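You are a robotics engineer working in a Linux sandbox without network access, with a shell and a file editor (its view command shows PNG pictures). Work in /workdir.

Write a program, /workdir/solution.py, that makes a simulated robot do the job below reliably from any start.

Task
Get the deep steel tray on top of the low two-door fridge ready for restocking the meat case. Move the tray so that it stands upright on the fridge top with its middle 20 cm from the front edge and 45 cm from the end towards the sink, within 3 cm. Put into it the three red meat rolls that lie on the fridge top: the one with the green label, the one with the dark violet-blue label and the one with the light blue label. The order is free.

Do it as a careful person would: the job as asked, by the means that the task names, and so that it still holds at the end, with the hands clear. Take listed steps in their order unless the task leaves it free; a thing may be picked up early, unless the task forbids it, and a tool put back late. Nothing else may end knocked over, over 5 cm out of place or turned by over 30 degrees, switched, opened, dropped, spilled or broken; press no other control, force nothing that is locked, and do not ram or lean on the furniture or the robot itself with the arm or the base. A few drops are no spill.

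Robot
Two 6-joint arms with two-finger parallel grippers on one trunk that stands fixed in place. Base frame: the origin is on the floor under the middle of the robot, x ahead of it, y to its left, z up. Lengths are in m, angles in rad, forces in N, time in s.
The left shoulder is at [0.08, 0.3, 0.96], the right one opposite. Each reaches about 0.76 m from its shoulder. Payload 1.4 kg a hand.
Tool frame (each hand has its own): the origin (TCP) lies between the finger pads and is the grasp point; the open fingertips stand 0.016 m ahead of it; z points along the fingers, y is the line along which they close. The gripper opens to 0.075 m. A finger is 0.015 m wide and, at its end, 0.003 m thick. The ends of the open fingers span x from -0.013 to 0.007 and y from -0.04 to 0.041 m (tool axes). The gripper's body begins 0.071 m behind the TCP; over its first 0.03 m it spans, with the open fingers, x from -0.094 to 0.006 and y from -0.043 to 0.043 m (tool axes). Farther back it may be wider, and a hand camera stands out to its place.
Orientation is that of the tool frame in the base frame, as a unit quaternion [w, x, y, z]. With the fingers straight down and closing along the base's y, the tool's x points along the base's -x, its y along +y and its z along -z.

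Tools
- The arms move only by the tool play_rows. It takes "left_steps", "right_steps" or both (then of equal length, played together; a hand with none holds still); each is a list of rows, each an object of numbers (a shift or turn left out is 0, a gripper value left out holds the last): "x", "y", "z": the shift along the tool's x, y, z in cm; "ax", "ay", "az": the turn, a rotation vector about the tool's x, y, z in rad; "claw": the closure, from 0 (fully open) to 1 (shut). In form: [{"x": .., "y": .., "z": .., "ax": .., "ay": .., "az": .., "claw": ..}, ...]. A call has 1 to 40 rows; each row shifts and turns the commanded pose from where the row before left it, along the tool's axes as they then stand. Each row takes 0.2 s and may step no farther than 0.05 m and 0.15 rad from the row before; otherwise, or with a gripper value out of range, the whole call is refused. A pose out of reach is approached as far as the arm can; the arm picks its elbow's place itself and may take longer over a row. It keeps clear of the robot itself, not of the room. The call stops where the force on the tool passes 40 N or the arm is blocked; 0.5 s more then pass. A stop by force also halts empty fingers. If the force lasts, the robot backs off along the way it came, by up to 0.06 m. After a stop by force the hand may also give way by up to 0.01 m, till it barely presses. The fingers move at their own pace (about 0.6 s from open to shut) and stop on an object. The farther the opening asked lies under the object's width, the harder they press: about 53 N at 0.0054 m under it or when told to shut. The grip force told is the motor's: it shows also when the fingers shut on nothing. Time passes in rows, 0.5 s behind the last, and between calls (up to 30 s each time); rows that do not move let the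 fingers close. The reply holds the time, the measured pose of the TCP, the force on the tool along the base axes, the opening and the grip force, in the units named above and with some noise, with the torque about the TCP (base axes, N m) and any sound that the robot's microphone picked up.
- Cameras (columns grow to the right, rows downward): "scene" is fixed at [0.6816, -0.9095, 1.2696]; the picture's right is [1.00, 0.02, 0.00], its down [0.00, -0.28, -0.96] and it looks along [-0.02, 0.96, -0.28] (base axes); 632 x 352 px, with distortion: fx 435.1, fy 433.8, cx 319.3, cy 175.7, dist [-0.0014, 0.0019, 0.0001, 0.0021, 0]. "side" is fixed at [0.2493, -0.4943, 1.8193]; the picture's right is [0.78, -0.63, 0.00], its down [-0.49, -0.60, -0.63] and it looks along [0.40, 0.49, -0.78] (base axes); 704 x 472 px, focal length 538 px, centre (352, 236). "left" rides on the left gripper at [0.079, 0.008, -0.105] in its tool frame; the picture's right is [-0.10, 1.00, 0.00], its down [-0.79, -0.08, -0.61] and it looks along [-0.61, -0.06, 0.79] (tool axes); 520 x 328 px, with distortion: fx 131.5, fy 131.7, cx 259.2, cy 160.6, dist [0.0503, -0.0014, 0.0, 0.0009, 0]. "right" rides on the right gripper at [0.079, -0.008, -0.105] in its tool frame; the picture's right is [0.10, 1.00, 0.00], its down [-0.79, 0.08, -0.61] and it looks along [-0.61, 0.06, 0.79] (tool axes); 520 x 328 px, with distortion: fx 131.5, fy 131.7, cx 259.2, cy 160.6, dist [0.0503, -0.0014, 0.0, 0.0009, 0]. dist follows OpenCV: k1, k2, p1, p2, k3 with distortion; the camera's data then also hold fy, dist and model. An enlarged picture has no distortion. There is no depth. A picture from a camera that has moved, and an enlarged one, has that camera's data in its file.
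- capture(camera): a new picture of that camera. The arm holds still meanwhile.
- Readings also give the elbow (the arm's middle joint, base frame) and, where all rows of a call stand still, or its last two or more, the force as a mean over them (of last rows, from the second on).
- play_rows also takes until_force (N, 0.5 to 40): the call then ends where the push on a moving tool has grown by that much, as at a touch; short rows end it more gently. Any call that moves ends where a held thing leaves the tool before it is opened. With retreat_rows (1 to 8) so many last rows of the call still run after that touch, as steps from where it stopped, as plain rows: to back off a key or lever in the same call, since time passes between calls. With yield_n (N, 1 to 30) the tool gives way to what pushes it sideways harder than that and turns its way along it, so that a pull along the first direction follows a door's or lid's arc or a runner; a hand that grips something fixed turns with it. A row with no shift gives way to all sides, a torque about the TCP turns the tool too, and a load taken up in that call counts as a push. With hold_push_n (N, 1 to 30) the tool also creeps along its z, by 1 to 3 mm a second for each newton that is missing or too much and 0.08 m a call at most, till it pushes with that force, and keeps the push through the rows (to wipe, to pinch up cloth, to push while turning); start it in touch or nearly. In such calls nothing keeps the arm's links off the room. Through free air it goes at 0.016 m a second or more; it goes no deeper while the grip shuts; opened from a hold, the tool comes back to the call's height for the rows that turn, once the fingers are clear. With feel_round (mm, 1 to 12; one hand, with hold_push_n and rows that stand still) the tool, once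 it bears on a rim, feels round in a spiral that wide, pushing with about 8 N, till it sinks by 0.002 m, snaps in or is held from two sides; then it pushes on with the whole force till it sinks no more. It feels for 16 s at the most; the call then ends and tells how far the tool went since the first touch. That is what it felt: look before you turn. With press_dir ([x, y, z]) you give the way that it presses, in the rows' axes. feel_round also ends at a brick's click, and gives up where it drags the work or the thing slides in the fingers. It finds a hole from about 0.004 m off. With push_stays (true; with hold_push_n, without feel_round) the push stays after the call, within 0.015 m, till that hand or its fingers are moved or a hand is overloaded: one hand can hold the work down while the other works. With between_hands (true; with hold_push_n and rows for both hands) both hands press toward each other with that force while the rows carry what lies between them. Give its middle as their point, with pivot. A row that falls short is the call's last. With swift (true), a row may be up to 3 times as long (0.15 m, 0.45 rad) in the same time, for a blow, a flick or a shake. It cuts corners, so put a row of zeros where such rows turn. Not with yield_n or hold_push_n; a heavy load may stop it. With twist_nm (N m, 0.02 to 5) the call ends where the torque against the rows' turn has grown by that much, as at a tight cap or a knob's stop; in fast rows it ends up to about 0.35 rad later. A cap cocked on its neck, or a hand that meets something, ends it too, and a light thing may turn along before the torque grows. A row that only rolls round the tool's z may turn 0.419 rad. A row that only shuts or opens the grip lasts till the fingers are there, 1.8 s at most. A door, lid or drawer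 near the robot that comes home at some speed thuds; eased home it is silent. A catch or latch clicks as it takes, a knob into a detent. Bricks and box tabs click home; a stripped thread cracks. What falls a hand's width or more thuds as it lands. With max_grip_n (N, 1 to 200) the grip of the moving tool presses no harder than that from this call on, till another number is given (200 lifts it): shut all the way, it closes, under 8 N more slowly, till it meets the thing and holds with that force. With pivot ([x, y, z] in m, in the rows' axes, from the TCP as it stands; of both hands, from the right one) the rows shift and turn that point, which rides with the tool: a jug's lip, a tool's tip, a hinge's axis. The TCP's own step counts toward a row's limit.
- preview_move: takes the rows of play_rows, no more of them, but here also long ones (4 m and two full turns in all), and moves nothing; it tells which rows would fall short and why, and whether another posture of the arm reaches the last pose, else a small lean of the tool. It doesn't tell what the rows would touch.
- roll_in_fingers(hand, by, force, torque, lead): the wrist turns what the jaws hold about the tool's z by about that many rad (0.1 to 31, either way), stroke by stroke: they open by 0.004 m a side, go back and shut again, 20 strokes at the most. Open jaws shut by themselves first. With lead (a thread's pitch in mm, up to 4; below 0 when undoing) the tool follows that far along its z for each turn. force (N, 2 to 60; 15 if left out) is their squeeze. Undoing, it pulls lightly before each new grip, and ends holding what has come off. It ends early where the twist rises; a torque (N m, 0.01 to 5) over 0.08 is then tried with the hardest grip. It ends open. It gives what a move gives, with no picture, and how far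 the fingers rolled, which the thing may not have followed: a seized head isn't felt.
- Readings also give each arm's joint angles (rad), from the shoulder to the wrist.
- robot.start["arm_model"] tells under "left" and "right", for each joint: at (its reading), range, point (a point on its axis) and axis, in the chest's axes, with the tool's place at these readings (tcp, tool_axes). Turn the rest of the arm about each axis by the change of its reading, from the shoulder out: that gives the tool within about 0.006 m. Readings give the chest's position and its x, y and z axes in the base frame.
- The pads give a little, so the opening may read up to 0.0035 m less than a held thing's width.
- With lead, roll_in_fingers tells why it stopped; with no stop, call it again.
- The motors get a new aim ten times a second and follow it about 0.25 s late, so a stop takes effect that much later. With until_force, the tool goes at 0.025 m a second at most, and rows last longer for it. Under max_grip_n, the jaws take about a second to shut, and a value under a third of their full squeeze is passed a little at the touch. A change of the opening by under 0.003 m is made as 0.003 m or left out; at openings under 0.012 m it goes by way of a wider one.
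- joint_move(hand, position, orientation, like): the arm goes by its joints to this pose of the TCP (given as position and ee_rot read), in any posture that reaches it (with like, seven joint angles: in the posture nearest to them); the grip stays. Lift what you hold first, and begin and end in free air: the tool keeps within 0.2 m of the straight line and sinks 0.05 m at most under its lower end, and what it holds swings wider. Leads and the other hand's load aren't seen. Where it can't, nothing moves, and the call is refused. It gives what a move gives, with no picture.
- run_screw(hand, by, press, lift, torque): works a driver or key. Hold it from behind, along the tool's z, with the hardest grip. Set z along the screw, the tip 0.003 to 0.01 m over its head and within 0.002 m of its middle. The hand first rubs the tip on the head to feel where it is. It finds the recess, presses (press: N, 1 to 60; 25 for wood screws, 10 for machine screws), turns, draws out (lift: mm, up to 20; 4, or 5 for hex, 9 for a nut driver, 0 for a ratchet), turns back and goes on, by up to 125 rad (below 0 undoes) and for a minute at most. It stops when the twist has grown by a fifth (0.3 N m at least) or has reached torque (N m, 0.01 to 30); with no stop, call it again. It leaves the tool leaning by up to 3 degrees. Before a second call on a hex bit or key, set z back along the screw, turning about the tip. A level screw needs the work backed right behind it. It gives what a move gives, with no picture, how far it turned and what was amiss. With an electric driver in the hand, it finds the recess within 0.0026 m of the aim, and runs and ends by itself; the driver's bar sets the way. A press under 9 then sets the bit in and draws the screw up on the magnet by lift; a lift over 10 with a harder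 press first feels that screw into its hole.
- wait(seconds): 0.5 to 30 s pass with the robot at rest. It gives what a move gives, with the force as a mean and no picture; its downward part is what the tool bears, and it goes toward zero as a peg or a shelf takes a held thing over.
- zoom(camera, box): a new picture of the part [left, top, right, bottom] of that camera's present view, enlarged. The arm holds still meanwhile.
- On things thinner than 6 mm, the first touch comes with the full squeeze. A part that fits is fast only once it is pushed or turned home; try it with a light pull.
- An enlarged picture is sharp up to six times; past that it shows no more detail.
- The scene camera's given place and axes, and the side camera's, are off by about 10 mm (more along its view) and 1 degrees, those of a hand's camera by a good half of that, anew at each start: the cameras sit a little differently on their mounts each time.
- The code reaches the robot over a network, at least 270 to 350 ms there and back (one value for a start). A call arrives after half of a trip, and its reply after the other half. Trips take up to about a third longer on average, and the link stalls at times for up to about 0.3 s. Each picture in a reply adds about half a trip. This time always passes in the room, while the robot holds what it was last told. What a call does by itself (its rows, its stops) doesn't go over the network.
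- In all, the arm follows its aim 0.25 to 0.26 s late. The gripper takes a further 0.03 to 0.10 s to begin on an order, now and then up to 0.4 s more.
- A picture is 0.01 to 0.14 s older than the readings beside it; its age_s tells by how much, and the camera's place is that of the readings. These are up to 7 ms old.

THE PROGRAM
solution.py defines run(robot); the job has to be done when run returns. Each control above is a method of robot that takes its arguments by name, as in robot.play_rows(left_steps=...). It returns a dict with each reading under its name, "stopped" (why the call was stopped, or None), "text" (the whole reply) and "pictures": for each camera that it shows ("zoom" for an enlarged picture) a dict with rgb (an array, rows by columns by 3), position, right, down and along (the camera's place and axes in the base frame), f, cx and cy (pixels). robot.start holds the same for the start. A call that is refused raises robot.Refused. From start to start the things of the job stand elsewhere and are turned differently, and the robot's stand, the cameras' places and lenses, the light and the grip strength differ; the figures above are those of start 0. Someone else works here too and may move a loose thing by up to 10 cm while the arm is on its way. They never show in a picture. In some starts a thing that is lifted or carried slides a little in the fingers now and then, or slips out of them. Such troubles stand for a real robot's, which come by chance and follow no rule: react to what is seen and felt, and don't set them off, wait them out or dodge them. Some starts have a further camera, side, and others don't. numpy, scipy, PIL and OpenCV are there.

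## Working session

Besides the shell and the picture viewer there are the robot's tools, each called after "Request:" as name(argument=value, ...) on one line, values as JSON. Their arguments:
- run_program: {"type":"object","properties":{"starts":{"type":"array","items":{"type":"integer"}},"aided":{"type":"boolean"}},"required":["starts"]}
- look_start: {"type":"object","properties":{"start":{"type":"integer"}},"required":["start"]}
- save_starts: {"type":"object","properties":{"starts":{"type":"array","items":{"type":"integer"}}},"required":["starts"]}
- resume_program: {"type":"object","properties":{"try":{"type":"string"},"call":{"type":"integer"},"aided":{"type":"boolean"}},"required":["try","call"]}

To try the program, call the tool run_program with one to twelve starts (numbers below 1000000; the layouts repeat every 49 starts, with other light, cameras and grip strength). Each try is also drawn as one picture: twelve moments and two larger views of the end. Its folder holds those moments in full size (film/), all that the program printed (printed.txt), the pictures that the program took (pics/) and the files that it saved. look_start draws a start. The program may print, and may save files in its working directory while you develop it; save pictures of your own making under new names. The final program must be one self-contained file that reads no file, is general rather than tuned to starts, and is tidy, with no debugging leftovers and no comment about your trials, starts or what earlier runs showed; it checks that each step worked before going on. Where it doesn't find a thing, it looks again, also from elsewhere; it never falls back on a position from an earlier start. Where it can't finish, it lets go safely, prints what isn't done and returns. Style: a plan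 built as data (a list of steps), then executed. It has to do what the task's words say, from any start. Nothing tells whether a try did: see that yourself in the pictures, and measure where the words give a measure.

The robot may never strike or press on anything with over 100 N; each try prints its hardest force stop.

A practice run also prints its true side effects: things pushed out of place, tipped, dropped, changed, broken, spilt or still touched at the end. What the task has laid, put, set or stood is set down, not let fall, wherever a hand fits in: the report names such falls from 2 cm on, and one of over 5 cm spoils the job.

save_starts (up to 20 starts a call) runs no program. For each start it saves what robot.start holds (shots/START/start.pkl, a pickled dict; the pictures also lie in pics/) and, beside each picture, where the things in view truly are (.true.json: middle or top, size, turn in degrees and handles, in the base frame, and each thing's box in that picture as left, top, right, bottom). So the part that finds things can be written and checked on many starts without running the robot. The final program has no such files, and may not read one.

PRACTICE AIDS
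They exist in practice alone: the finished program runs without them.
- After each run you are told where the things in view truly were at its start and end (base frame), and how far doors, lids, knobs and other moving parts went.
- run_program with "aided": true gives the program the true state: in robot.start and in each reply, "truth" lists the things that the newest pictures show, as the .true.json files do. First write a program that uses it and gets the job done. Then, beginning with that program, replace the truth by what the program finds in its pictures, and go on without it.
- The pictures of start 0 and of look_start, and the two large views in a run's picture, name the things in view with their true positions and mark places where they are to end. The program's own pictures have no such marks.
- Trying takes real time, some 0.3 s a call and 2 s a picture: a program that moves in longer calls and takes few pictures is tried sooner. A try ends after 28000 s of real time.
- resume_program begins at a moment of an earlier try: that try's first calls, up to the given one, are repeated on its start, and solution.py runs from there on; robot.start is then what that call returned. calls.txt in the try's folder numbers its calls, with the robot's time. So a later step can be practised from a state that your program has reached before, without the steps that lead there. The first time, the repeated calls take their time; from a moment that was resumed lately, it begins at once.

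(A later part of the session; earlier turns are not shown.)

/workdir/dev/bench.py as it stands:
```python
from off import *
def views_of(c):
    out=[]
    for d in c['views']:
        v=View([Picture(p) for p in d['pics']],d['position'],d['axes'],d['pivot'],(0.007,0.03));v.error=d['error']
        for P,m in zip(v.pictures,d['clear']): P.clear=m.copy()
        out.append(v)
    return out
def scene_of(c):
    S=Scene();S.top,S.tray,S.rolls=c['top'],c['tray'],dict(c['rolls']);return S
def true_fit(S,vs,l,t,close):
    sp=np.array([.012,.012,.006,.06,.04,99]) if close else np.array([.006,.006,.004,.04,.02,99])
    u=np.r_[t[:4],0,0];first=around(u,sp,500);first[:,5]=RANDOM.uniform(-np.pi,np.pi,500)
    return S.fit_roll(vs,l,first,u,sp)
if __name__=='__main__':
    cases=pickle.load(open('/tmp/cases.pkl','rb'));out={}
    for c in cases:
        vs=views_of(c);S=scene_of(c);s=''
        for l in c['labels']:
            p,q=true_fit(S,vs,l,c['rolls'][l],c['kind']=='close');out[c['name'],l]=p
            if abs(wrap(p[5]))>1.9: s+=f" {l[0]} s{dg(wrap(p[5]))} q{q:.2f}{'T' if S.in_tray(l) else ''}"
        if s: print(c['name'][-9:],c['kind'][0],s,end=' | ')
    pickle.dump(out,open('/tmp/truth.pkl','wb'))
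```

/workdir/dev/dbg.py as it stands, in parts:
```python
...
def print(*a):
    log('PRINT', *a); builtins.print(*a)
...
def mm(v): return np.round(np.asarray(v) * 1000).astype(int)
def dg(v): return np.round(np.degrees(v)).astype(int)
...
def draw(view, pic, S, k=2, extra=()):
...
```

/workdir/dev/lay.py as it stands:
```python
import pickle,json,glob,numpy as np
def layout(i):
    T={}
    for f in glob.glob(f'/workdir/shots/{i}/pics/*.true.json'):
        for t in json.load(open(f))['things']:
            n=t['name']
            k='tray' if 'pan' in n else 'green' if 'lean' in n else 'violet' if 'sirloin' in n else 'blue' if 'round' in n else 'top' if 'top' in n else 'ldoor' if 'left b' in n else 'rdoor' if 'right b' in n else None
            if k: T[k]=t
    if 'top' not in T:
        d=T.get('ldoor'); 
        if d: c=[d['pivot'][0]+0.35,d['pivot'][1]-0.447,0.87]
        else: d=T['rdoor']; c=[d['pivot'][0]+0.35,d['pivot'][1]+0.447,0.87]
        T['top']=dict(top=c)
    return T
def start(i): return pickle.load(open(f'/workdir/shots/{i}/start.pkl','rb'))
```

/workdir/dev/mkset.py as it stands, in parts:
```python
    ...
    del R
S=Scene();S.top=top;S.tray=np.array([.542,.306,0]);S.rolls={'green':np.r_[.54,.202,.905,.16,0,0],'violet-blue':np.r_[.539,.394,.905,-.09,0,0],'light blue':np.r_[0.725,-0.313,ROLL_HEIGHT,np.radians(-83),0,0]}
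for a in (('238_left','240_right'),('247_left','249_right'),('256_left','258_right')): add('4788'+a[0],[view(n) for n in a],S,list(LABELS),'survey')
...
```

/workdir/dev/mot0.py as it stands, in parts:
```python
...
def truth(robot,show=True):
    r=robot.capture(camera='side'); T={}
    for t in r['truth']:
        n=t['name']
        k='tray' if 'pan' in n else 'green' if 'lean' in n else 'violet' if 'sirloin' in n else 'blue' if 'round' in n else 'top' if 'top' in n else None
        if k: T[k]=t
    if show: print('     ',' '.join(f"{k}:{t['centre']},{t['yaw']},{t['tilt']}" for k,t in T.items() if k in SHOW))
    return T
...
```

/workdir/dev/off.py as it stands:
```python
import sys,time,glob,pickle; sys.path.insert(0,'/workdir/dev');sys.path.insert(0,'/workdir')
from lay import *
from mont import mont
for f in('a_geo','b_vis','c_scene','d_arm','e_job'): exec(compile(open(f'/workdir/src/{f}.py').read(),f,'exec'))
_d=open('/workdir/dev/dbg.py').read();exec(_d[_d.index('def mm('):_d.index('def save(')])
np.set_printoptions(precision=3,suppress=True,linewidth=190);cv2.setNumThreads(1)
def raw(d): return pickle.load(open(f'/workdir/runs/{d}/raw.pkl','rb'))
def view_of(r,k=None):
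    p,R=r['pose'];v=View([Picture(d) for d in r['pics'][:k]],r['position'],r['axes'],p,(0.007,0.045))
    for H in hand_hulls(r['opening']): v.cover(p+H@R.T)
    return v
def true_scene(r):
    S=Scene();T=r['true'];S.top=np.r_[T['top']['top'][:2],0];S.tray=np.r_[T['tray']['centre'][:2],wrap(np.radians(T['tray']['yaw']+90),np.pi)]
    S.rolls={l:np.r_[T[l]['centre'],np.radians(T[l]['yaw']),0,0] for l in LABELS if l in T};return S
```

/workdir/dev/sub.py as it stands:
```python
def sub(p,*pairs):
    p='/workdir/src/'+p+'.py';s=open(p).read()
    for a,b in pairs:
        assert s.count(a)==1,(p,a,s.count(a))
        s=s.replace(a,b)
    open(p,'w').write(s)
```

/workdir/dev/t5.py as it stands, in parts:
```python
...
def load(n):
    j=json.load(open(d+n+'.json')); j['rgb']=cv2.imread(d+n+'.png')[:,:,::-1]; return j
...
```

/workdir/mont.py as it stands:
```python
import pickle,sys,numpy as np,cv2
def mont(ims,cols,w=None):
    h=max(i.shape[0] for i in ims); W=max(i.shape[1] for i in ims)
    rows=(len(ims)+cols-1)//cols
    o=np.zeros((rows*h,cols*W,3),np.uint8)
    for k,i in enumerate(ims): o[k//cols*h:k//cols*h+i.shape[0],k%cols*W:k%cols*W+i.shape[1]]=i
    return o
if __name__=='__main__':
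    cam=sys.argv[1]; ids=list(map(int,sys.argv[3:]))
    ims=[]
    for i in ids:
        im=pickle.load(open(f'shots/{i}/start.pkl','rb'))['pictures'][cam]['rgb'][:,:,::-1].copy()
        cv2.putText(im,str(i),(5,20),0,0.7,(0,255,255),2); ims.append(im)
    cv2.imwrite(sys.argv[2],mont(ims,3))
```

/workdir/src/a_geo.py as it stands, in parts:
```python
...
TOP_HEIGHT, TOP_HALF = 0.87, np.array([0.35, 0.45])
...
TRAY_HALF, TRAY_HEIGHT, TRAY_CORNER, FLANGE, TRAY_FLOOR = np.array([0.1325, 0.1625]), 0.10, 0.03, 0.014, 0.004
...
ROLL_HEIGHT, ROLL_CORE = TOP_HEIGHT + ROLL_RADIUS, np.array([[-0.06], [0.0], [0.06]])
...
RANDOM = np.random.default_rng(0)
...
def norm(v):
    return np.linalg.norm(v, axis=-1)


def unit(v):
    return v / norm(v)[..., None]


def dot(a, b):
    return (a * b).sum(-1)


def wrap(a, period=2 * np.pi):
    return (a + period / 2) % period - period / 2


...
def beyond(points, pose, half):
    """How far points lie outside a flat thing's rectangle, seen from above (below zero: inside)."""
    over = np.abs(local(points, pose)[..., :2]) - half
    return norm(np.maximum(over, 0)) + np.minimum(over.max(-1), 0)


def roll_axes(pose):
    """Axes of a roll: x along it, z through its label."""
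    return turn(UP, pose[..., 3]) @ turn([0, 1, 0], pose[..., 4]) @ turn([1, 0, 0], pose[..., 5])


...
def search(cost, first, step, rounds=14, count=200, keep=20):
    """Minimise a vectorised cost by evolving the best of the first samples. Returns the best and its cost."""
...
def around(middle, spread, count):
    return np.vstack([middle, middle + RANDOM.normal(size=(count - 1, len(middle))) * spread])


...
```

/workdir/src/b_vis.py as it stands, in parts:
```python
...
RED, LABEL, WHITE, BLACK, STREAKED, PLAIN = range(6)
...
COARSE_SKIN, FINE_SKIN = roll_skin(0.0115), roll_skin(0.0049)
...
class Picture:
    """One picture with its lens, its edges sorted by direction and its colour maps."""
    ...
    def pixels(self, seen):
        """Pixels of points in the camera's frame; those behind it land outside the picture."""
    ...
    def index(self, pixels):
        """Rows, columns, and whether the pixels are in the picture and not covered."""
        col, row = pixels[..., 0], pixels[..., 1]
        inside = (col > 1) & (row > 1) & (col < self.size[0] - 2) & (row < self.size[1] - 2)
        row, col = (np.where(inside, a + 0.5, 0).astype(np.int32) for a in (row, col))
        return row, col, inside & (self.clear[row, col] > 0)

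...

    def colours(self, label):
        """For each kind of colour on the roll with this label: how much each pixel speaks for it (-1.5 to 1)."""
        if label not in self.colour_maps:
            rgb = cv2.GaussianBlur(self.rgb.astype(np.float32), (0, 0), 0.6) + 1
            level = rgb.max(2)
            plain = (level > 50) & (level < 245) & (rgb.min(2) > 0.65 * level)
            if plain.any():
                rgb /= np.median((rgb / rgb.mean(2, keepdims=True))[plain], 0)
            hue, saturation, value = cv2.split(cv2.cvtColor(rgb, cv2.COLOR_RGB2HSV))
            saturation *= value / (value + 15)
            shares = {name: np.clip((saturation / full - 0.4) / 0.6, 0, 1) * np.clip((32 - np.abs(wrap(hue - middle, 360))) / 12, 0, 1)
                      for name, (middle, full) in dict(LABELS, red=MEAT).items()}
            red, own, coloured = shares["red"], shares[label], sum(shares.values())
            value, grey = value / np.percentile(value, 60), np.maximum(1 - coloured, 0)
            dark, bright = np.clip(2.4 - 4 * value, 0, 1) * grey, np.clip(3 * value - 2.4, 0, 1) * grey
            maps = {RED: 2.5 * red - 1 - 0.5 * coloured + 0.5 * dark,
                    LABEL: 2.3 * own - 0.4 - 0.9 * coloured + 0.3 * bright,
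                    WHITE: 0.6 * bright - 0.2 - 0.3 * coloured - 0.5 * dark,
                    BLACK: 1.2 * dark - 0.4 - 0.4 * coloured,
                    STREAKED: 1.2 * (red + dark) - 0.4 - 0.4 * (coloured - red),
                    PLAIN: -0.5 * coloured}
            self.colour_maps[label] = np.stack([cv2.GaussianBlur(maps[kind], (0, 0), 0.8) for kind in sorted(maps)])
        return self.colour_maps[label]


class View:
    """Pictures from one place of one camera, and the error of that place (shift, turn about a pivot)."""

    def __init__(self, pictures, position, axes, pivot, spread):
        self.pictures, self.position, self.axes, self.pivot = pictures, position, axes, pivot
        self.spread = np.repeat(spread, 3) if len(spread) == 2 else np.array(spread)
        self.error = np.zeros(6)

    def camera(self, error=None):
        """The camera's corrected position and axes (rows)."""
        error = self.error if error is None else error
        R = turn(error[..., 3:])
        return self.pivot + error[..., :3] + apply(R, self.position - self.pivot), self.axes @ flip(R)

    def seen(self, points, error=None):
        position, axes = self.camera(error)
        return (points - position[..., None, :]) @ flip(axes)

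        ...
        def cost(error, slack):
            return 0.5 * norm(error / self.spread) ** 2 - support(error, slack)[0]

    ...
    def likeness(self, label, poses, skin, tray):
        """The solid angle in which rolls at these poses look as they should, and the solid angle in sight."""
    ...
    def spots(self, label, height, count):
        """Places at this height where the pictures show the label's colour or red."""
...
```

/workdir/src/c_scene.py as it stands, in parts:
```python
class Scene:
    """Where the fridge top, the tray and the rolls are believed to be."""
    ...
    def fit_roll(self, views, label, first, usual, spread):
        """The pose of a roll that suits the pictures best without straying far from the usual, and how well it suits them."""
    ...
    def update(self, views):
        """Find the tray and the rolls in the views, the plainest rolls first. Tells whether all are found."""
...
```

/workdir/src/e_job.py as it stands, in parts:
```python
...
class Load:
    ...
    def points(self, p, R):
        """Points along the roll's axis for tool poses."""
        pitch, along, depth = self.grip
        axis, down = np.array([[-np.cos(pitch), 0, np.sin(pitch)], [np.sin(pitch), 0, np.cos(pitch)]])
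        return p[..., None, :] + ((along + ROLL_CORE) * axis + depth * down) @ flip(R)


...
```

```bash
cd /workdir/dev && cat > t7.py <<'EOF'
from bench import *
cases=pickle.load(open('/tmp/cases.pkl','rb'));T=pickle.load(open('/tmp/truth.pkl','rb'))
for c in cases:
    if c['name'][-9:] not in('art301#27','art301#58','art305#35','art305#63','art312#31','art312#51','8238_left','8247_left','art305#45','art312#37'): continue
    S=scene_of(c)
    for l in c['labels']:
        p=T[c['name'],l]
        if abs(wrap(p[5]))<2.15: continue
        for v in views_of(c):
            P=v.pictures[-1];val=cv2.GaussianBlur(P.rgb.astype(np.float32),(0,0),.6).max(2)+1;ref=np.percentile(val,60);val/=ref
            A=roll_axes(p);W=FINE_SKIN.points@A.T+p[:3];f=dot(unit(v.camera()[0]-W),FINE_SKIN.normals@A.T)
            r,cc,vis=P.index(P.pixels(v.seen(W)));s=''
            for k,n in((WHITE,'W'),(BLACK,'B'),(RED,'R'),(LABEL,'L'),(STREAKED,'S')):
                m=(FINE_SKIN.kinds==k)&vis&(f>0)
                if m.sum()>3:
                    w=f[m]*FINE_SKIN.areas[m];s+=f" {n}{w.sum()/.0093:.2f}:"+'/'.join('%.2f'%x for x in np.percentile(val[r[m],cc[m]],[25,50,75],weights=w,method='inverted_cdf'))+' %.2f'%np.average(P.colours(l)[k][r[m],cc[m]],weights=w)
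            print(c['name'][-8:],int(ref),s)
EOF
export OMP_NUM_THREADS=1 OPENBLAS_NUM_THREADS=1; python3 t7.py
```

```text
rt301#27 174  W0.40:0.78/1.23/1.35 0.13 B0.35:0.22/0.29/0.46 0.49 R0.02:0.99/1.20/1.33 -0.50 S0.02:0.39/0.46/0.62 0.53
rt301#27 189  W0.28:1.23/1.33/1.34 0.33 B0.19:0.28/0.42/0.56 0.25 R0.19:0.83/0.96/1.06 0.60 L0.10:0.69/0.74/0.84 0.57 S0.04:0.38/0.58/0.63 0.62
rt301#58 189  W0.26:1.08/1.26/1.32 0.30 B0.06:0.35/0.46/0.74 0.11 R0.05:0.85/0.96/1.02 0.43 L0.03:0.50/0.51/0.53 0.27 S0.00:0.90/1.20/1.29 -0.38
rt301#58 175  W0.22:0.66/0.78/1.08 0.00 B0.10:0.84/1.04/1.18 -0.39 R0.31:0.62/0.69/0.85 -0.98 L0.22:0.64/0.66/0.68 -0.40 S0.05:0.65/0.81/1.02 -0.38
rt305#35 157  W0.43:0.96/1.29/1.44 0.18 B0.35:0.20/0.27/0.39 0.50 R0.02:0.56/0.67/0.76 -0.86 S0.02:0.40/0.48/0.56 0.32
rt305#35 170  W0.28:1.23/1.44/1.46 0.32 B0.21:0.30/0.46/0.57 0.23 R0.18:0.73/0.88/1.02 0.44 L0.08:0.50/0.54/0.61 0.13 S0.04:0.37/0.44/0.56 0.62
rt305#63 165  W0.44:0.97/1.20/1.33 0.19 B0.35:0.24/0.29/0.37 0.52 R0.01:0.53/0.72/0.81 -0.86 S0.01:0.35/0.42/0.50 0.43
rt305#63 161  W0.43:0.82/1.04/1.26 0.12 B0.30:0.21/0.28/0.49 0.46 R0.13:0.29/0.35/0.40 -0.20 L0.04:0.21/0.26/0.30 -0.40 S0.02:0.24/0.42/0.56 0.32
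rt305#45 163  W0.30:0.77/1.07/1.19 0.12 B0.27:0.19/0.23/0.43 0.50 R0.00:0.83/0.92/0.95 -0.49 S0.01:0.37/0.45/0.87 0.28
rt312#31 156  W0.38:1.00/1.33/1.43 0.24 B0.34:0.25/0.32/0.62 0.36 R0.02:0.65/0.83/1.14 -0.78 S0.02:0.47/0.61/0.70 0.21
rt312#31 162  W0.31:1.29/1.42/1.47 0.30 B0.20:0.29/0.32/0.57 0.32 R0.20:0.70/0.85/0.97 0.60 L0.10:0.46/0.54/0.60 0.29 S0.03:0.30/0.40/0.58 0.57
rt312#51 162  W0.43:0.91/1.14/1.25 0.20 B0.35:0.24/0.31/0.50 0.46 R0.01:0.53/0.67/0.76 -0.87 S0.01:0.38/0.42/0.54 0.35
rt312#51 167  W0.43:0.78/1.06/1.25 0.10 B0.31:0.19/0.26/0.40 0.51 R0.12:0.28/0.33/0.36 -0.11 L0.03:0.19/0.21/0.25 -0.41 S0.02:0.20/0.29/0.34 0.60
rt312#37 198  W0.22:0.74/0.90/1.11 0.05 B0.25:0.23/0.30/0.50 0.43 R0.00:0.46/0.49/0.62 -0.47 S0.02:0.30/0.41/0.74 0.34
238_left 183  W0.36:0.93/1.13/1.34 0.21 B0.31:0.30/0.44/0.76 0.22 R0.04:0.56/0.59/0.67 -0.22 S0.03:0.44/0.54/0.85 0.10
238_left 172  W0.48:1.01/1.13/1.28 0.26 B0.35:0.35/0.63/1.01 0.06 R0.07:0.53/0.57/0.63 0.18 L0.00:0.47/0.48/0.50 -0.81 S0.01:0.71/0.82/0.96 -0.20
247_left 179  W0.28:0.94/1.18/1.36 0.23 B0.28:0.32/0.43/0.74 0.18 R0.05:0.53/0.61/0.65 -0.27 S0.05:0.37/0.50/0.67 0.24
247_left 162  W0.47:1.01/1.17/1.27 0.26 B0.34:0.32/0.54/0.93 0.13 R0.08:0.55/0.61/0.65 0.18 L0.00:0.47/0.49/0.52 -0.79 S0.01:0.52/0.61/0.82 -0.01
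```

```bash
cd /workdir/dev && cat > t8.py <<'EOF'
from bench import *
import bench,off
cases=pickle.load(open('/tmp/cases.pkl','rb'));T=pickle.load(open('/tmp/truth.pkl','rb'))
for c in cases:
    if c['name'].startswith('4788'): T[c['name'],'light blue'][3:]=np.radians([-83,0,184])
src=open('/workdir/src/b_vis.py').read();body=src[src.index('    def colours'):src.index('class View')]
def variant(*pairs):
    b=body
    for o,n in pairs: assert o in b,o; b=b.replace(o,n)
    g=dict(globals());exec('class X:\n'+b,g);Picture.colours=g['X'].colours
def objective(S,vs,l,p):
    return sum(v.likeness(l,p[None],FINE_SKIN,S.tray)[0,0] for v in vs)/sum(len(v.pictures)*0.0093/norm(p[:3]-v.position)**2 for v in vs)
def q_of(S,vs,l,p):
    return max(f/max(t,.25*len(v.pictures)*0.0093/norm(p[:3]-v.position)**2) for v in vs for f,t in[v.likeness(l,p[None],FINE_SKIN,S.tray)[:,0]])
BACK=['art301#21','art301#40','art301#58','art301#67','art301#44','art305#27','art305#44','art305#59','art305#75','art305#88','art305#45','art312#27','art312#44','art312#66','art312#79','art312#37','8238_left','8247_left','8256_left']
def margins():
    rows=[]
    for c in cases:
        if c['name'][-9:] not in BACK: continue
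        vs=views_of(c);S=scene_of(c);l=max(c['labels'],key=lambda l:abs(wrap(T[c['name'],l][5])));t=T[c['name'],l]
        sp=np.array([.004,.004,.004,.03,.02,.2]);p,q=S.fit_roll(vs,l,around(t,sp,150),t,sp*2)
        S.rolls['x']=t;best=(-9,0)
        for rep in range(2):
            sp=np.vstack([v.spots(l,ROLL_HEIGHT+.02,500) for v in vs]);sp=sp[beyond(sp,S.top,TOP_HALF)<.02]
            u=np.r_[0,0,ROLL_HEIGHT,0,0,0];first=around(u,[.02,.02,.004,9,.03,.5],1500);first[:,:2]+=RANDOM.choice(sp,1500)[:,:2];first[:,5]+=np.pi*(rep==0)
            f,fq=S.fit_roll(vs,l,first,u,np.array([np.inf,np.inf,.004,np.inf,.03,np.inf]))
            best=max(best,(objective(S,vs,l,f),fq))
        rows.append((objective(S,vs,l,p),best[0],q,best[1]))
    rows=np.array(rows)
    for n,r in zip(('obj true ','obj false','q true   ','q false  '),rows.T): print(n,' '.join('%3d'%(100*x) for x in r),'| mean %.3f'%r.mean())
if __name__=='__main__':
    V=eval(open(sys.argv[1]).read())
    for k in sys.argv[2:]:
        print('variant',k);variant(*V[k]);margins()
EOF
cat > v1.py <<'EOF'
(lambda D,W,B,LOC:{
'0':[],
'a':[(D,"dark, bright = np.clip(2.4 - 4 * value, 0, 1) * grey, np.clip(3 * value - 2.8, 0, 1) * grey"),(W,"WHITE: 1.2 * bright - 0.3 - 0.3 * coloured - 0.5 * dark")],
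'b':[(D,LOC+"dark, bright = np.clip(2.6 - 4 * value, 0, 1) * grey, np.clip(3 * value - 3, 0, 1) * grey"),(W,"WHITE: 1.2 * bright - 0.3 - 0.3 * coloured - 0.5 * dark")],
'c':[(D,LOC+"dark, bright = np.clip(2.4 - 3 * value, 0, 1) * grey, np.clip(4 * value - 4, 0, 1) * grey"),(W,"WHITE: 1.2 * bright - 0.3 - 0.3 * coloured - 0.2 * dark"),(B,"BLACK: 1.3 * dark - 0.4 - 0.4 * coloured")],
})("dark, bright = np.clip(2.4 - 4 * value, 0, 1) * grey, np.clip(3 * value - 2.4, 0, 1) * grey","WHITE: 0.6 * bright - 0.2 - 0.3 * coloured - 0.5 * dark","BLACK: 1.2 * dark - 0.4 - 0.4 * coloured",
"value = value / cv2.GaussianBlur(value, (0, 0), 0.08 * self.focal[0]) ** 0.6\n            ")
EOF
export OMP_NUM_THREADS=1 OPENBLAS_NUM_THREADS=1; (python3 t8.py v1.py 0 a > /tmp/o1 2>&1 &) ; time python3 t8.py v1.py b c > /tmp/o2 2>&1; sleep 5; cat /tmp/o1 /tmp/o2
```

```text
variant 0
obj true   26  26   5  13  35  21  21  22  22  13  29  25  23  23  19  22  12  12  11 | mean 0.207
obj false  14   8  12  12  15   9   9  13  13  12  20  12  12  13  13   7  10  15  10 | mean 0.125
q true     33  32  17  23  42  27  26  29  29  19  35  30  28  28  23  29  17  15  16 | mean 0.267
q false    24  21  31  30  22  22  23  31  30  30  30  26  28  29  30  14  25  25  23 | mean 0.266
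variant a
obj true   35  35  10  20  36  30  31  30  30  20  33  34  30  30  25  23  22  22  22 | mean 0.278
obj false  23  18  26  27  27  24  23  27  29  27  25  25  25  28  29   8  26  20  25 | mean 0.248
q true     44  44  35  32  44  35  35  39  39  26  39  42  36  36  29  29  26  28  26 | mean 0.353
q false    58  45  50  51  49  46  45  50  51  50  47  48  47  49  43  25  48  41  47 | mean 0.475
variant b
obj true   35  35  10  21  35  31  30  33  33  21  29  34  33  33  27  19  22  22  22 | mean 0.280
obj false  20   9  13  21  13  14  10  15  15  18   4  15  14  20  15   0  12  20  14 | mean 0.143
q true     43  43  32  33  42  36  35  42  42  28  34  41  40  39  30  25  29  27  29 | mean 0.357
q false    51  34  32  51  25  32  45  42  42  46  17  33  31  52  40   0  32  34  41 | mean 0.363
variant c
obj true   41  41  11  27  44  38  38  42  42  30  40  41  43  42  36  26  31  31  31 | mean 0.361
obj false  24  18  23  25  21  26  25  27  27  26  45  20  26  25  26  22  25  26  23 | mean 0.258
q true     49  49  38  42  53  45  44  51  51  38  47  47  50  50  42  34  41  37  39 | mean 0.451
q false    55  50  46  48  38  49  48  48  51  48  52  41  49  45  47  30  46  44  45 | mean 0.468
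real	0m56.334s
user	0m55.304s
sys	0m0.441s
```

```bash
cd /workdir/dev && cat > t9.py <<'EOF'
from t8 import *
V=eval(open(sys.argv[1]).read());variant(*V[sys.argv[2]]);ims=[]
for c in cases:
    if c['name'][-9:] not in ['art301#21','art301#67','art305#59','art312#66','8247_left','art305#44']: continue
    vs=views_of(c);S=scene_of(c);l=max(c['labels'],key=lambda l:abs(wrap(T[c['name'],l][5])));t=T[c['name'],l]
    S.rolls['x']=t;fs=[]
    for rep in range(3):
        sp=np.vstack([v.spots(l,ROLL_HEIGHT+.02,500) for v in vs]);sp=sp[beyond(sp,S.top,TOP_HALF)<.02]
        u=np.r_[0,0,ROLL_HEIGHT,0,0,0];first=around(u,[.02,.02,.004,9,.03,.5],1500);first[:,:2]+=RANDOM.choice(sp,1500)[:,:2];first[:,5]+=np.pi*(rep<2)
        f,fq=S.fit_roll(vs,l,first,u,np.array([np.inf,np.inf,.004,np.inf,.03,np.inf]));fs.append(f)
    print(c['name'],[(round(float(objective(S,vs,l,f)),2),int(dg(wrap(f[5])))) for f in fs])
    S.rolls={}
    ims+=[cv2.resize(draw(v,v.pictures[-1],S,1,fs),(400,252),interpolation=cv2.INTER_AREA) for v in vs]
cv2.imwrite('/tmp/m.png',mont(ims,4))
EOF
export OMP_NUM_THREADS=1 OPENBLAS_NUM_THREADS=1; python3 t9.py v1.py b
```

```text
026_start301#21 [(0.21, -163), (0.21, -165), (0.0, -49)]
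026_start301#67 [(0.22, -168), (0.21, -168), (0.14, 162)]
026_start305#44 [(0.14, -154), (0.11, 164), (0.05, -136)]
026_start305#59 [(0.15, -153), (0.15, -154), (0.05, 137)]
026_start312#66 [(0.2, 159), (0.2, 161), (0.03, -163)]
4788247_left [(0.2, 146), (0.21, 148), (0.21, 146)]
```

View /tmp/m.png

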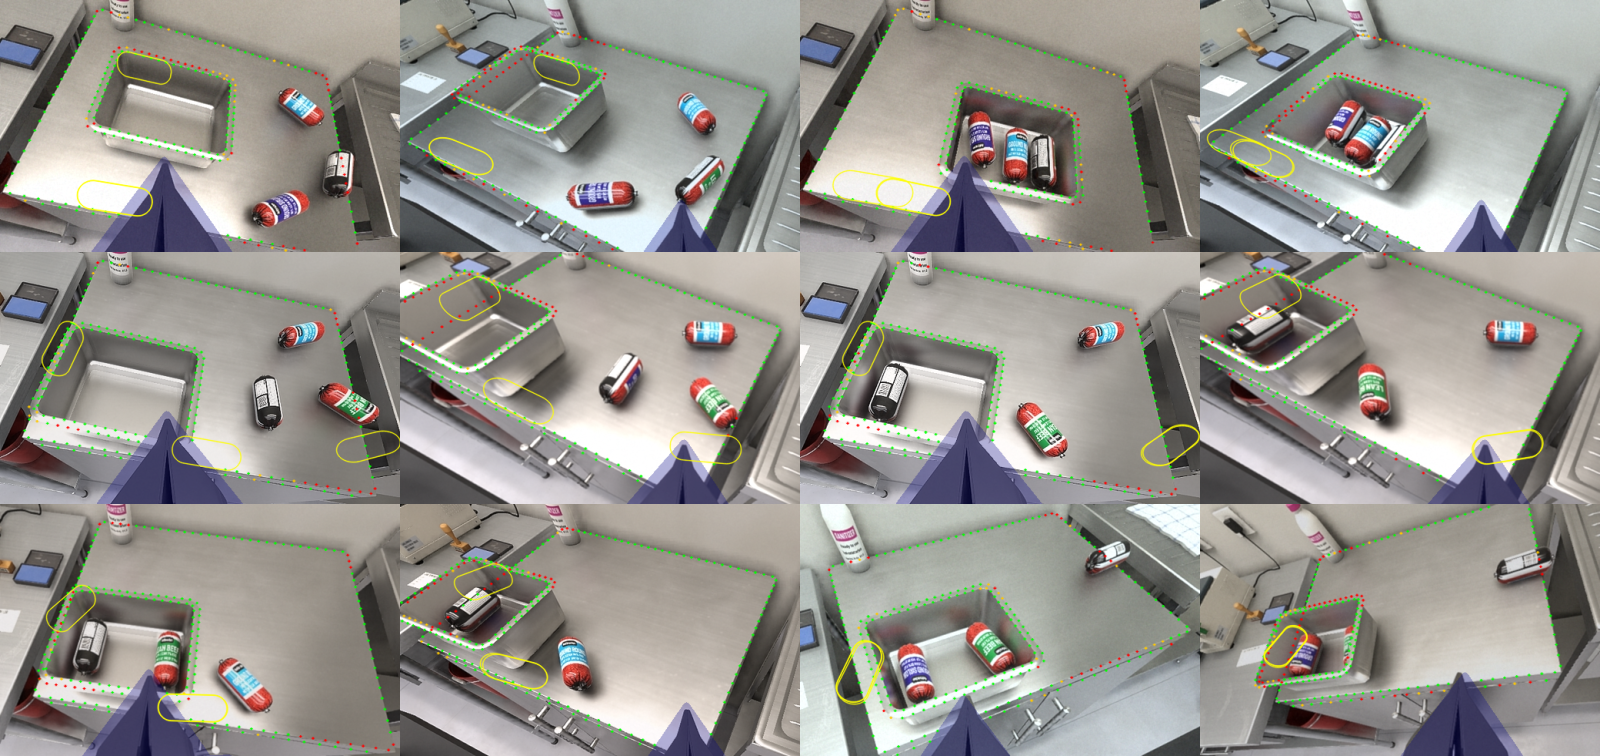

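```bash
cd /workdir/dev && cat > v2.py <<'EOF'
(lambda D,W,B:{
'd':[(D,"dark, bright = np.clip(2.4 - 4 * value, 0, 1) * grey, np.clip(5 * value / cv2.GaussianBlur(value, (0, 0), 0.05 * self.focal[0]) - 5.3, 0, 1) * grey"),(W,"WHITE: 1.2 * bright - 0.25 - 0.3 * coloured - 0.3 * dark"),(B,"BLACK: 1.2 * dark - 0.4 - 0.4 * coloured - 0.4*np.clip(3*value-2.4,0,1)")],
'e':[(D,"near = cv2.GaussianBlur(value, (0, 0), 0.05 * self.focal[0]); dark, bright = np.clip(3 - 4 * value/near**.7, 0, 1) * grey, np.clip(5 * value / near - 5.3, 0, 1) * grey"),(W,"WHITE: 1.2 * bright - 0.25 - 0.3 * coloured - 0.3 * dark"),(B,"BLACK: 1.2 * dark - 0.4 - 0.4 * coloured - 0.4*np.clip(3*value-2.4,0,1)")],
'f':[(D,"k = np.ones((int(0.11 * self.focal[0]) | 1,) * 2); dark, bright = np.clip(2.4 - 4 * value, 0, 1) * grey, np.clip(3 * cv2.morphologyEx(value, cv2.MORPH_TOPHAT, k) - 0.6, 0, 1) * grey"),(W,"WHITE: 1.2 * bright - 0.3 - 0.3 * coloured - 0.3 * dark"),(B,"BLACK: 1.2 * dark - 0.4 - 0.4 * coloured - 0.4*np.clip(3*value-2.4,0,1)")],
'g':[(D,"k = np.ones((int(0.11 * self.focal[0]) | 1,) * 2); dark, bright = np.clip(2.6 - 4 * value / cv2.morphologyEx(value, cv2.MORPH_CLOSE, k)**.7, 0, 1) * grey, np.clip(3 * cv2.morphologyEx(value, cv2.MORPH_TOPHAT, k) - 0.6, 0, 1) * grey"),(W,"WHITE: 1.2 * bright - 0.3 - 0.3 * coloured - 0.3 * dark"),(B,"BLACK: 1.2 * dark - 0.4 - 0.4 * coloured - 0.4*np.clip(3*value-2.4,0,1)")],
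'h':[(D,"near = cv2.GaussianBlur(value, (0, 0), 0.05 * self.focal[0]); dark, bright = np.clip(3 - 4 * value/near**.7, 0, 1) * grey, np.clip(4 * value / near - 4.4, 0, 1) * grey"),(W,"WHITE: 1.2 * bright - 0.3 - 0.3 * coloured - 0.3 * dark"),(B,"BLACK: 1.3 * dark - 0.4 - 0.4 * coloured - 0.5 * bright")],
'i':[(D,"near = cv2.GaussianBlur(value, (0, 0), 0.035 * self.focal[0]); dark, bright = np.clip(3.2 - 4 * value/near**.7, 0, 1) * grey, np.clip(5 * value / near - 5.3, 0, 1) * grey"),(W,"WHITE: 1.2 * bright - 0.3 - 0.3 * coloured - 0.3 * dark"),(B,"BLACK: 1.3 * dark - 0.4 - 0.4 * coloured - 0.5 * bright")],
})("dark, bright = np.clip(2.4 - 4 * value, 0, 1) * grey, np.clip(3 * value - 2.4, 0, 1) * grey","WHITE: 0.6 * bright - 0.2 - 0.3 * coloured - 0.5 * dark","BLACK: 1.2 * dark - 0.4 - 0.4 * coloured")
EOF
export OMP_NUM_THREADS=1 OPENBLAS_NUM_THREADS=1; python3 t8.py v2.py d e h > /tmp/o1 2>&1 & python3 t8.py v2.py f g i > /tmp/o2 2>&1; wait; cat /tmp/o1 /tmp/o2
```

```text
variant d
obj true   35  35   9  22  43  33  30  38  38  25  35  34  40  39  31  28  21  22  20 | mean 0.309
obj false  18   9  13  14  15   9   9  14  14  12  39   9  19  16  13  31  10  20  12 | mean 0.161
q true     44  43  27  36  52  41  39  46  46  31  41  39  45  44  38  35  35  29  34 | mean 0.398
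q false    24  27  27  26  29  26  29  25  25  25  46  28  49  42  26  39  25  33  25 | mean 0.308
variant e
obj true   36  37  10  22  40  35  33  39  38  27  31  37  39  38  32  20  23  24  22 | mean 0.312
obj false   5   8  11   6   3   1   9  20   8   4   0   5  20   8  -2  10   9  20  10 | mean 0.088
q true     43  44  29  36  48  42  40  46  46  34  37  44  44  43  38  26  35  30  34 | mean 0.394
q false    24  39  32  33   4  11  27  30  16  25   1  24  31  17   8  12  27  33  21 | mean 0.222
variant h
obj true   34  34   7  19  34  33  30  34  34  23  26  35  35  34  29  16  18  20  18 | mean 0.274
obj false   3   7   6   3   2   0   8   7  10   0   0   3  10   6   7  20  10  14   7 | mean 0.070
q true     39  40  23  35  41  38  37  42  42  30  30  42  39  38  36  20  32  27  31 | mean 0.355
q false    12  14  14  30   3   9  27  17  26  10   1  10  21  13  25  26  20  23  19 | mean 0.174
variant f
obj true   33  34   9  27  35  36  32  42  42  30  34  34  42  41  31  27  18  20  18 | mean 0.312
obj false  16  10   7   1  14   2   7   8   8  -1  37   4  15  11  -3  22   8  22   7 | mean 0.107
q true     44  43  29  42  42  45  45  51  51  37  40  41  47  47  43  35  32  31  31 | mean 0.414
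q false    19  43  15  13  28  11  20  22  21  13  43  12  36  30   8  28  21  36  29 | mean 0.241
variant g
obj true   34  35  10  28  30  39  34  44  44  34  16  36  40  40  32  12  21  22  21 | mean 0.306
obj false   5   8   9   3   4   3   8  10   9   0   0   5   9   7   0   2   9  21   8 | mean 0.068
q true     40  41  34  43  36  46  46  54  53  43  19  44  45  46  44  15  33  34  34 | mean 0.400
q false    16  17  17  16   5  16  20  23  24  14   0  15  21  20  11   4  19  37  22 | mean 0.171
variant i
obj true   35  36   7  19  35  34  31  34  34  24  28  35  33  33  29  18  20  21  19 | mean 0.282
obj false   3   6   8   0   2   3   8   8   8  -3   0   6  14   7  -2   1   8   6   8 | mean 0.051
q true     42  43  25  34  43  39  38  42  41  31  32  43  37  36  37  22  32  28  30 | mean 0.360
q false    10  16  16   9   3  13  28  14  19   6   0  15  34  20   9   1  24  11  22 | mean 0.147
```

```bash
cd /workdir/dev && python3 - <<'EOF'
from sub import sub
sub('b_vis',
('''            dark, bright = np.clip(2.4 - 4 * value, 0, 1) * grey, np.clip(3 * value - 2.4, 0, 1) * grey
''','''            nearby = cv2.GaussianBlur(value, (0, 0), 0.035 * self.focal[0])    # the steel's own sheen and shade don't count
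            dark, bright = np.clip(3.2 - 4 * value / nearby ** 0.7, 0, 1) * grey, np.clip(5 * value / nearby - 5.3, 0, 1) * grey
'''),
('WHITE: 0.6 * bright - 0.2 - 0.3 * coloured - 0.5 * dark','WHITE: 1.2 * bright - 0.3 - 0.3 * coloured - 0.3 * dark'),
('BLACK: 1.2 * dark - 0.4 - 0.4 * coloured','BLACK: 1.3 * dark - 0.4 - 0.4 * coloured - 0.5 * bright'))
sub('c_scene',
('def fit_roll(self, views, label, first, usual, spread):','def fit_roll(self, views, label, first, usual, spread, most_spin=np.inf):'),
('''            overhang = beyond(poses[:, :3], self.top, TOP_HALF) - 0.01
            return 0.003 * norm((poses - usual) / spread) ** 2 + 10 * np.maximum(overlap, 0) + 30 * np.maximum(overhang, 0) - fit
''','''            overhang = beyond(poses[:, :3], self.top, TOP_HALF) - 0.01
            excess = np.maximum([10 * overlap, 30 * overhang, np.abs(poses[:, 5]) - most_spin], 0).sum(0)
            return 0.003 * norm((poses - usual) / spread) ** 2 + excess - fit
'''),
('def find_roll(self, views, label, least, height_spread=0.004, pitch_spread=0.03):','def find_roll(self, views, label, least, most_spin=np.inf, height_spread=0.004, pitch_spread=0.03):'),
('[0.02, 0.02, height_spread, 9, pitch_spread, 1.3], 2400)','[0.02, 0.02, height_spread, 9, pitch_spread, 0], 2400)'),
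('''0.1, pitch_spread, 1.3], 800)
        pose, fit = self.fit_roll(views, label, first, usual, np.array([np.inf, np.inf, height_spread, np.inf, pitch_spread, np.inf]))
''','''0.1, pitch_spread, 0], 800)
        first[:, 5] = RANDOM.uniform(-1, 1, len(first)) * min(most_spin, np.pi)
        spread = np.array([np.inf, np.inf, height_spread, np.inf, pitch_spread, np.inf])
        pose, fit = self.fit_roll(views, label, first, usual, spread, most_spin)
'''),
('the plainest rolls first.','first the rolls that show their labels.'),
('for least in (0.3, 0.1):','for least, most_spin in ((0.3, 1.8), (0.12, 1.8), (0.12, np.inf)):'),
('self.find_roll(views, label, least))','self.find_roll(views, label, least, most_spin))'))
sub('e_job',('find_roll([view], label, 0.16, 0.006, 0.04)','find_roll([view], label, 0.16, height_spread=0.006, pitch_spread=0.04)'))
EOF
cat > t10.py <<'EOF'
from bench import *
import off,bench
G=dict(off.__dict__)
for f in('a_geo','b_vis','c_scene','d_arm','e_job'): exec(compile(open(f'/workdir/{sys.argv[1]}/{f}.py').read(),f,'exec'),G)
for k in('View','Picture','Scene'): setattr(bench,k,G[k])
cases=pickle.load(open('/tmp/cases.pkl','rb'));T=pickle.load(open('/tmp/truth.pkl','rb'))
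Q={};_f=G['Scene'].fit_roll
def fr(s,vs,l,*a): r=_f(s,vs,l,*a);Q[l]=r[1];return r
G['Scene'].fit_roll=fr
G['View'].register=lambda *a:1
E={'survey':[],'close':[]}
for c in cases:
    if c['kind'] not in sys.argv[2]: continue
    vs=views_of(c);S=scene_of(c);S.find_tray=lambda v:c['tray']
    S.rolls={l:np.r_[p[:2]+RANDOM.normal(size=2)*.02,p[2],p[3]+np.pi*RANDOM.integers(2),0,0] for l,p in S.rolls.items()}
    if c['kind']=='survey': S.update(vs)
    else:
        l=c['labels'][0];S.last_seen=dict(S.rolls);S.rolls=dict(c['rolls']);p=S.find_roll(vs,l,.16,height_spread=.006,pitch_spread=.04);S.rolls={} if p is None else {l:p}
    for l in c['labels']:
        t=c['rolls'][l];p=S.rolls.get(l);spin=dg(wrap(T[c['name'],l][5]))
        e=1 if p is None else norm((p-T[c['name'],l])[:2]);ey=0 if p is None else abs(dg(wrap(p[3]-t[3],np.pi)))
        E[c['kind']].append((e,ey,Q[l],abs(spin)>110))
        if e>(.015 if c['kind']=='survey' else .006) or ey>10: print(c['name'][-9:],l[0],f's{spin} e{mm(e)} y{ey} q{Q[l]:.2f}','T'*int(beyond(t[:3],S.tray,TRAY_HALF)<0),end=' | ')
print()
for k,e in E.items():
    e=np.array(e)
    for b in (0,1):
        if len(e): x=e[e[:,3]==b];print(k,'back' if b else 'front',len(x),'miss',(x[:,0]>.03).sum(),'err',np.percentile(x[:,0],[50,90])*1000,'yaw',np.percentile(x[:,1],[50,90]),'q',np.percentile(x[:,2],[0,10,50]))
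EOF
export OMP_NUM_THREADS=1 OPENBLAS_NUM_THREADS=1; python3 t10.py src survey,close > /tmp/o1 2>&1 & python3 t10.py src_final0 survey,close > /tmp/o2 2>&1; wait; cat /tmp/o1; echo OLD; tail -4 /tmp/o2
```

```text
art301#21 g s-128 e16 y3 q0.21  | art301#36 g s-129 e16 y2 q0.18  | art301#40 g s-127 e16 y3 q0.24  | art301#58 g s-132 e359 y2 q0.17 T | art301#62 g s-128 e56 y79 q0.35 T | art301#67 g s-132 e20 y0 q0.14 T | art301#16 g s-71 e9 y13 q0.33  | art305#52 v s158 e16 y4 q0.32 T | art305#59 v s160 e16 y4 q0.33 T | art305#63 v s158 e17 y1 q0.33 T | art305#66 v s159 e16 y6 q0.14 T | art305#69 v s156 e17 y7 q0.14 T | art305#45 v s-149 e9 y3 q0.37  | art305#70 l s115 e13 y5 q0.50  | art305#76 l s92 e7 y0 q0.51  | art312#44 v s156 e50 y10 q0.22 T | art312#51 v s155 e58 y9 q0.21 T | art312#59 v s156 e48 y10 q0.22 T | art312#66 v s157 e49 y9 q0.21 T | art312#70 v s155 e55 y12 q0.17 T | art312#37 v s-153 e28 y3 q0.30  | art318#13 g s2 e6 y12 q0.60  | art326#13 g s34 e14 y8 q0.38  | art113#34 l s62 e7 y2 q0.61  | art109#33 l s114 e11 y2 q0.51  | 8256_left l s-142 e850 y84 q0.19  | 
survey front 183 miss 0 err [0.911 2.26 ] yaw [1. 2.] q [0.274 0.397 0.494]
survey back 39 miss 8 err [13.257 55.132] yaw [ 2. 10.] q [0.122 0.143 0.24 ]
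close front 46 miss 0 err [2.714 5.951] yaw [1.5 7. ] q [0.298 0.393 0.546]
close back 7 miss 0 err [ 8.669 18.839] yaw [2.  3.8] q [0.301 0.303 0.37 ]
OLD
survey front 183 miss 0 err [1.034 2.611] yaw [1. 2.] q [0.238 0.343 0.448]
survey back 39 miss 33 err [1000. 1000.] yaw [ 0.  48.4] q [-0.06   0.038  0.088]
close front 46 miss 0 err [2.426 5.55 ] yaw [1.5 7. ] q [0.328 0.394 0.533]
close back 7 miss 1 err [ 11.859 415.964] yaw [2. 6.] q [0.128 0.164 0.286]
```

```bash
cd /workdir && cmp solution.py final_025.py && echo "solution.py = last full build"; diff <(cat src_final0/{b_vis,c_scene,e_job}.py) <(cat src/{b_vis,c_scene,e_job}.py) | grep -c '^>' ; sed -n '/def fit_roll/,$p' src/c_scene.py; ls -la /tmp/cases.pkl /tmp/truth.pkl
```

```text
solution.py = last full build
30
    def fit_roll(self, views, label, first, usual, spread, most_spin=np.inf):
        """The pose of a roll that suits the pictures best without straying far from the usual, and how well it suits them."""
        def cost(poses, skin):
            fit = sum(view.likeness(label, poses, skin, self.tray)[0] for view in views) / sum(whole)
            overlap = -self.clearance(roll_core(poses[:, :3], poses[:, 3]), ROLL_RADIUS - 0.02, ("top", "tray", label))
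            overhang = beyond(poses[:, :3], self.top, TOP_HALF) - 0.01
            excess = np.maximum([10 * overlap, 30 * overhang, np.abs(poses[:, 5]) - most_spin], 0).sum(0)
            return 0.003 * norm((poses - usual) / spread) ** 2 + excess - fit

        whole = [len(view.pictures) * 0.0093 / norm(np.median(first[:, :3], 0) - view.position) ** 2 for view in views]
        step = np.minimum(spread, [0.02, 0.02, 0.02, 0.5, 0.5, 0.8])
        pose = search(partial(cost, skin=COARSE_SKIN), first, step, rounds=12, count=150)[0]
        pose = search(partial(cost, skin=FINE_SKIN), around(pose, step / 5, 80), step / 3, rounds=14, count=50, keep=10)[0]
        fits = [view.likeness(label, pose[None], FINE_SKIN, self.tray)[:, 0] for view in views]
        return pose, max(found / max(total, 0.25 * size) for (found, total), size in zip(fits, whole))

    def find_roll(self, views, label, least, most_spin=np.inf, height_spread=0.004, pitch_spread=0.03):
        """The pose of a roll that lies on the top or in the tray, or None if no pose suits the pictures as well as the least."""
        spots = np.vstack([view.spots(label, ROLL_HEIGHT + 0.02, 500) for view in views])
        spots = spots[beyond(spots, self.top, TOP_HALF) < 0.02]
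        if not len(spots):
            return None
        usual = np.r_[0, 0, ROLL_HEIGHT, 0, 0, 0]
        first = around(usual, [0.02, 0.02, height_spread, 9, pitch_spread, 0], 2400)
        first[:, :2] += RANDOM.choice(spots, len(first))[:, :2]
        if label in self.last_seen:
            first[:800] = around(self.last_seen[label], [0.015, 0.015, height_spread, 0.1, pitch_spread, 0], 800)
        first[:, 5] = RANDOM.uniform(-1, 1, len(first)) * min(most_spin, np.pi)
        spread = np.array([np.inf, np.inf, height_spread, np.inf, pitch_spread, np.inf])
        pose, fit = self.fit_roll(views, label, first, usual, spread, most_spin)
        return pose if fit > least else None

    def find_held_roll(self, view, label, middle, yaw):
        """The pose of a roll that is believed to hang level at this place, pointing either way, or None."""
        for picture in view.pictures:
            picture.clear[picture.colours(label)[BLACK] > 0] = 0    # the dark fingers
        spread = np.array([0.012, 0.004, 0.008, 0.03, 0.06, 99.0])
        fits = [self.fit_roll([view], label, around(usual, 1.5 * spread, 800), usual, spread)
                for usual in (np.r_[middle, yaw, 0, 0], np.r_[middle, yaw + np.pi, 0, 0])]
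        pose, fit = max(fits, key=lambda result: result[1])
        return pose if fit > 0.08 else None

    def update(self, views):
        """Find the tray and the rolls in the views, first the rolls that show their labels. Tells whether all are found."""
        views = [view for view in views if view.register([TOP_EDGES], [self.top]) > 0.3]
        tray = self.find_tray(views) if views else None
        if tray is None:
            return False
        self.last_seen.update(self.rolls)
        self.tray, self.rolls = tray, {}
        for least, most_spin in ((0.3, 1.8), (0.12, 1.8), (0.12, np.inf)):
            for label in LABELS:
                if label not in self.rolls and (pose := self.find_roll(views, label, least, most_spin)) is not None:
                    self.rolls[label] = pose
        return len(self.rolls) == len(LABELS)


-rw-r--r-- 1 agent agent 237990291 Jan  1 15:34 /tmp/cases.pkl
-rw-r--r-- 1 agent agent     25652 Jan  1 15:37 /tmp/truth.pkl
```

```bash
cd /workdir/dev && python3 - <<'EOF'
from sub import sub
sub('c_scene',
('        def cost(poses, skin):\n','        def cost(poses, skin, most_spin=np.inf):\n'),
('''        pose = search(partial(cost, skin=COARSE_SKIN), first, step, rounds=12, count=150)[0]
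        pose = search(partial(cost, skin=FINE_SKIN), around(pose, step / 5, 80), step / 3, rounds=14, count=50, keep=10)[0]
''','''        rough = search(partial(cost, skin=COARSE_SKIN, most_spin=most_spin), first, step, rounds=12, count=150)[0]
        end_for_end = rough * [1, 1, 1, 1, -1, -1] + [0, 0, 0, np.pi, 0, 0]
        results = [search(partial(cost, skin=FINE_SKIN), around(start, step / 3, 150), step / 2, count=50, keep=10)
                   for start in (rough, end_for_end)]
        pose = min(results, key=lambda result: result[1])[0]
'''),
('''            return 0.003 * norm((poses - usual) / spread) ** 2 + excess - fit''','''            return 0.003 * norm(wrap(poses - usual, np.pi) / spread) ** 2 + excess - fit'''),
('return pose if fit > least else None','return pose if fit > least and abs(pose[5]) < most_spin - 0.1 else None'),
('''        spread = np.array([0.012, 0.004, 0.008, 0.03, 0.06, 99.0])
        fits = [self.fit_roll([view], label, around(usual, 1.5 * spread, 800), usual, spread)
                for usual in (np.r_[middle, yaw, 0, 0], np.r_[middle, yaw + np.pi, 0, 0])]
        pose, fit = max(fits, key=lambda result: result[1])
''','''        usual, spread = np.r_[middle, yaw, 0, 0], np.array([0.012, 0.004, 0.008, 0.03, 0.06, 99.0])
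        first = around(usual, 1.5 * spread, 1600)
        first[::2, 3] += np.pi
        pose, fit = self.fit_roll([view], label, first, usual, spread)
'''))
EOF
sed -i 's/        E\[c\[.kind.\]\].append/        e=e if p is None or c["kind"]=="close" or c["name"].startswith("4788") else min(e,norm((p-t)[:2]))\n&/' t10.py
export OMP_NUM_THREADS=1 OPENBLAS_NUM_THREADS=1; time (python3 t10.py src survey > /tmp/o1 2>&1 & python3 t10.py src close > /tmp/o2 2>&1; wait); cat /tmp/o1 /tmp/o2
```

```text
art301#51 g s-131 e33 y20 q0.16 T | art301#58 g s-132 e30 y20 q0.15 T | art301#62 g s-128 e69 y66 q0.35 T | art301#67 g s-132 e2 y16 q0.34 T | art312#51 v s155 e147 y0 q0.23 T | 8238_left l s-150 e847 y84 q0.21  | 
survey front 183 miss 0 err [0.884 2.363] yaw [1. 2.] q [0.268 0.407 0.492]
survey back 39 miss 4 err [ 1.051 30.516] yaw [ 1.  16.8] q [0.155 0.265 0.41 ]
art301#25 v s-45 e6 y3 q0.41  | art305#45 v s-149 e9 y5 q0.37  | art305#53 g s-15 e7 y0 q0.45  | art305#70 l s115 e7 y4 q0.51  | art312#37 v s-153 e19 y1 q0.31  | art318#13 g s2 e6 y12 q0.60  | art326#13 g s34 e11 y7 q0.34  | art109#33 l s114 e13 y4 q0.51  | 
close front 46 miss 0 err [2.282 5.725] yaw [1.  6.5] q [0.34  0.437 0.552]
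close back 7 miss 0 err [ 6.593 15.216] yaw [1.  4.4] q [0.314 0.345 0.432]
real	4m2.841s
user	4m15.661s
sys	0m1.430s
```

```bash
cd /workdir/dev && cat > t11.py <<'EOF'
from bench import *
cases={c['name'][-9:]:c for c in pickle.load(open('/tmp/cases.pkl','rb'))};T=pickle.load(open('/tmp/truth.pkl','rb'))
from t8 import objective
_f=Scene.fit_roll;WATCH=[0]
def fr(s,vs,l,*a):
    r=_f(s,vs,l,*a)
    if l==WATCH[0]: print(f'[{mm(r[0][:2])} s{dg(wrap(r[0][5]))} o{objective(s,vs,l,r[0]):.2f} q{r[1]:.2f}]',end=' ')
    return r
Scene.fit_roll=fr;View.register=lambda *a:1
for names,l in [(['8238_left'],'light blue'),(['8256_left'],'light blue'),(['8238_left','8247_left'],'light blue'),(['art312#51'],'violet-blue')]:
    c=cases[names[0]];vs=[v for n in names for v in views_of(cases[n])];WATCH[0]=l;print(names,mm(c['rolls'][l][:2]))
    for rep in range(3):
        S=scene_of(c);S.find_tray=lambda v:c['tray'];S.rolls={k:np.r_[p[:2]+RANDOM.normal(size=2)*.03,p[2:4],0,0] for k,p in S.rolls.items()}
        if rep==2: S.rolls={}
        S.update(vs);print()
EOF
export OMP_NUM_THREADS=1 OPENBLAS_NUM_THREADS=1; time python3 t11.py
```

```text
['8238_left'] [ 725 -313]
[[ 731 -313] s-163 o0.18 q0.30] [[ 732 -310] s-161 o0.16 q0.31] [[ 730 -316] s-172 o0.20 q0.30] 
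[[ 729 -314] s-167 o0.19 q0.32] [[ 727 -314] s-169 o0.19 q0.29] [[ 729 -315] s-171 o0.20 q0.31] 
[[655 507] s142 o0.09 q0.25] [[649 504] s139 o0.09 q0.24] [[634 513] s-148 o0.09 q0.26] 
['8256_left'] [ 725 -313]
[[ 727 -314] s-167 o0.18 q0.28] [[ 729 -313] s-168 o0.19 q0.30] [[ 729 -314] s-170 o0.19 q0.30] 
[[ 730 -314] s-169 o0.19 q0.30] [[ 730 -313] s-170 o0.19 q0.31] [[ 730 -313] s-169 o0.19 q0.30] 
[[609 511] s133 o0.07 q0.18] [[660 508] s143 o0.08 q0.24] [[580 529] s-175 o0.09 q0.17] 
['8238_left', '8247_left'] [ 725 -313]
[[ 730 -314] s-168 o0.20 q0.32] [[ 728 -314] s-167 o0.20 q0.31] [[ 730 -315] s-169 o0.20 q0.31] 
[[ 731 -313] s-168 o0.20 q0.31] [[628 513] s142 o0.08 q0.18] [[627 515] s140 o0.08 q0.16] 
[[632 512] s139 o0.08 q0.18] [[637 512] s141 o0.09 q0.19] [[624 513] s146 o0.08 q0.18] 
['art312#51'] [495 405]
[[498 406] s159 o0.33 q0.37] [[516 411] s-159 o0.31 q0.36] [[496 406] s158 o0.33 q0.37] 
[[501 415] s161 o0.30 q0.36] [[498 410] s158 o0.32 q0.35] [[499 408] s160 o0.33 q0.37] 
[[455 465] s155 o0.12 q0.21] [[597 503] s139 o0.08 q0.27] [[499 407] s161 o0.33 q0.37] 
real	0m55.095s
user	0m54.484s
sys	0m0.576s
```

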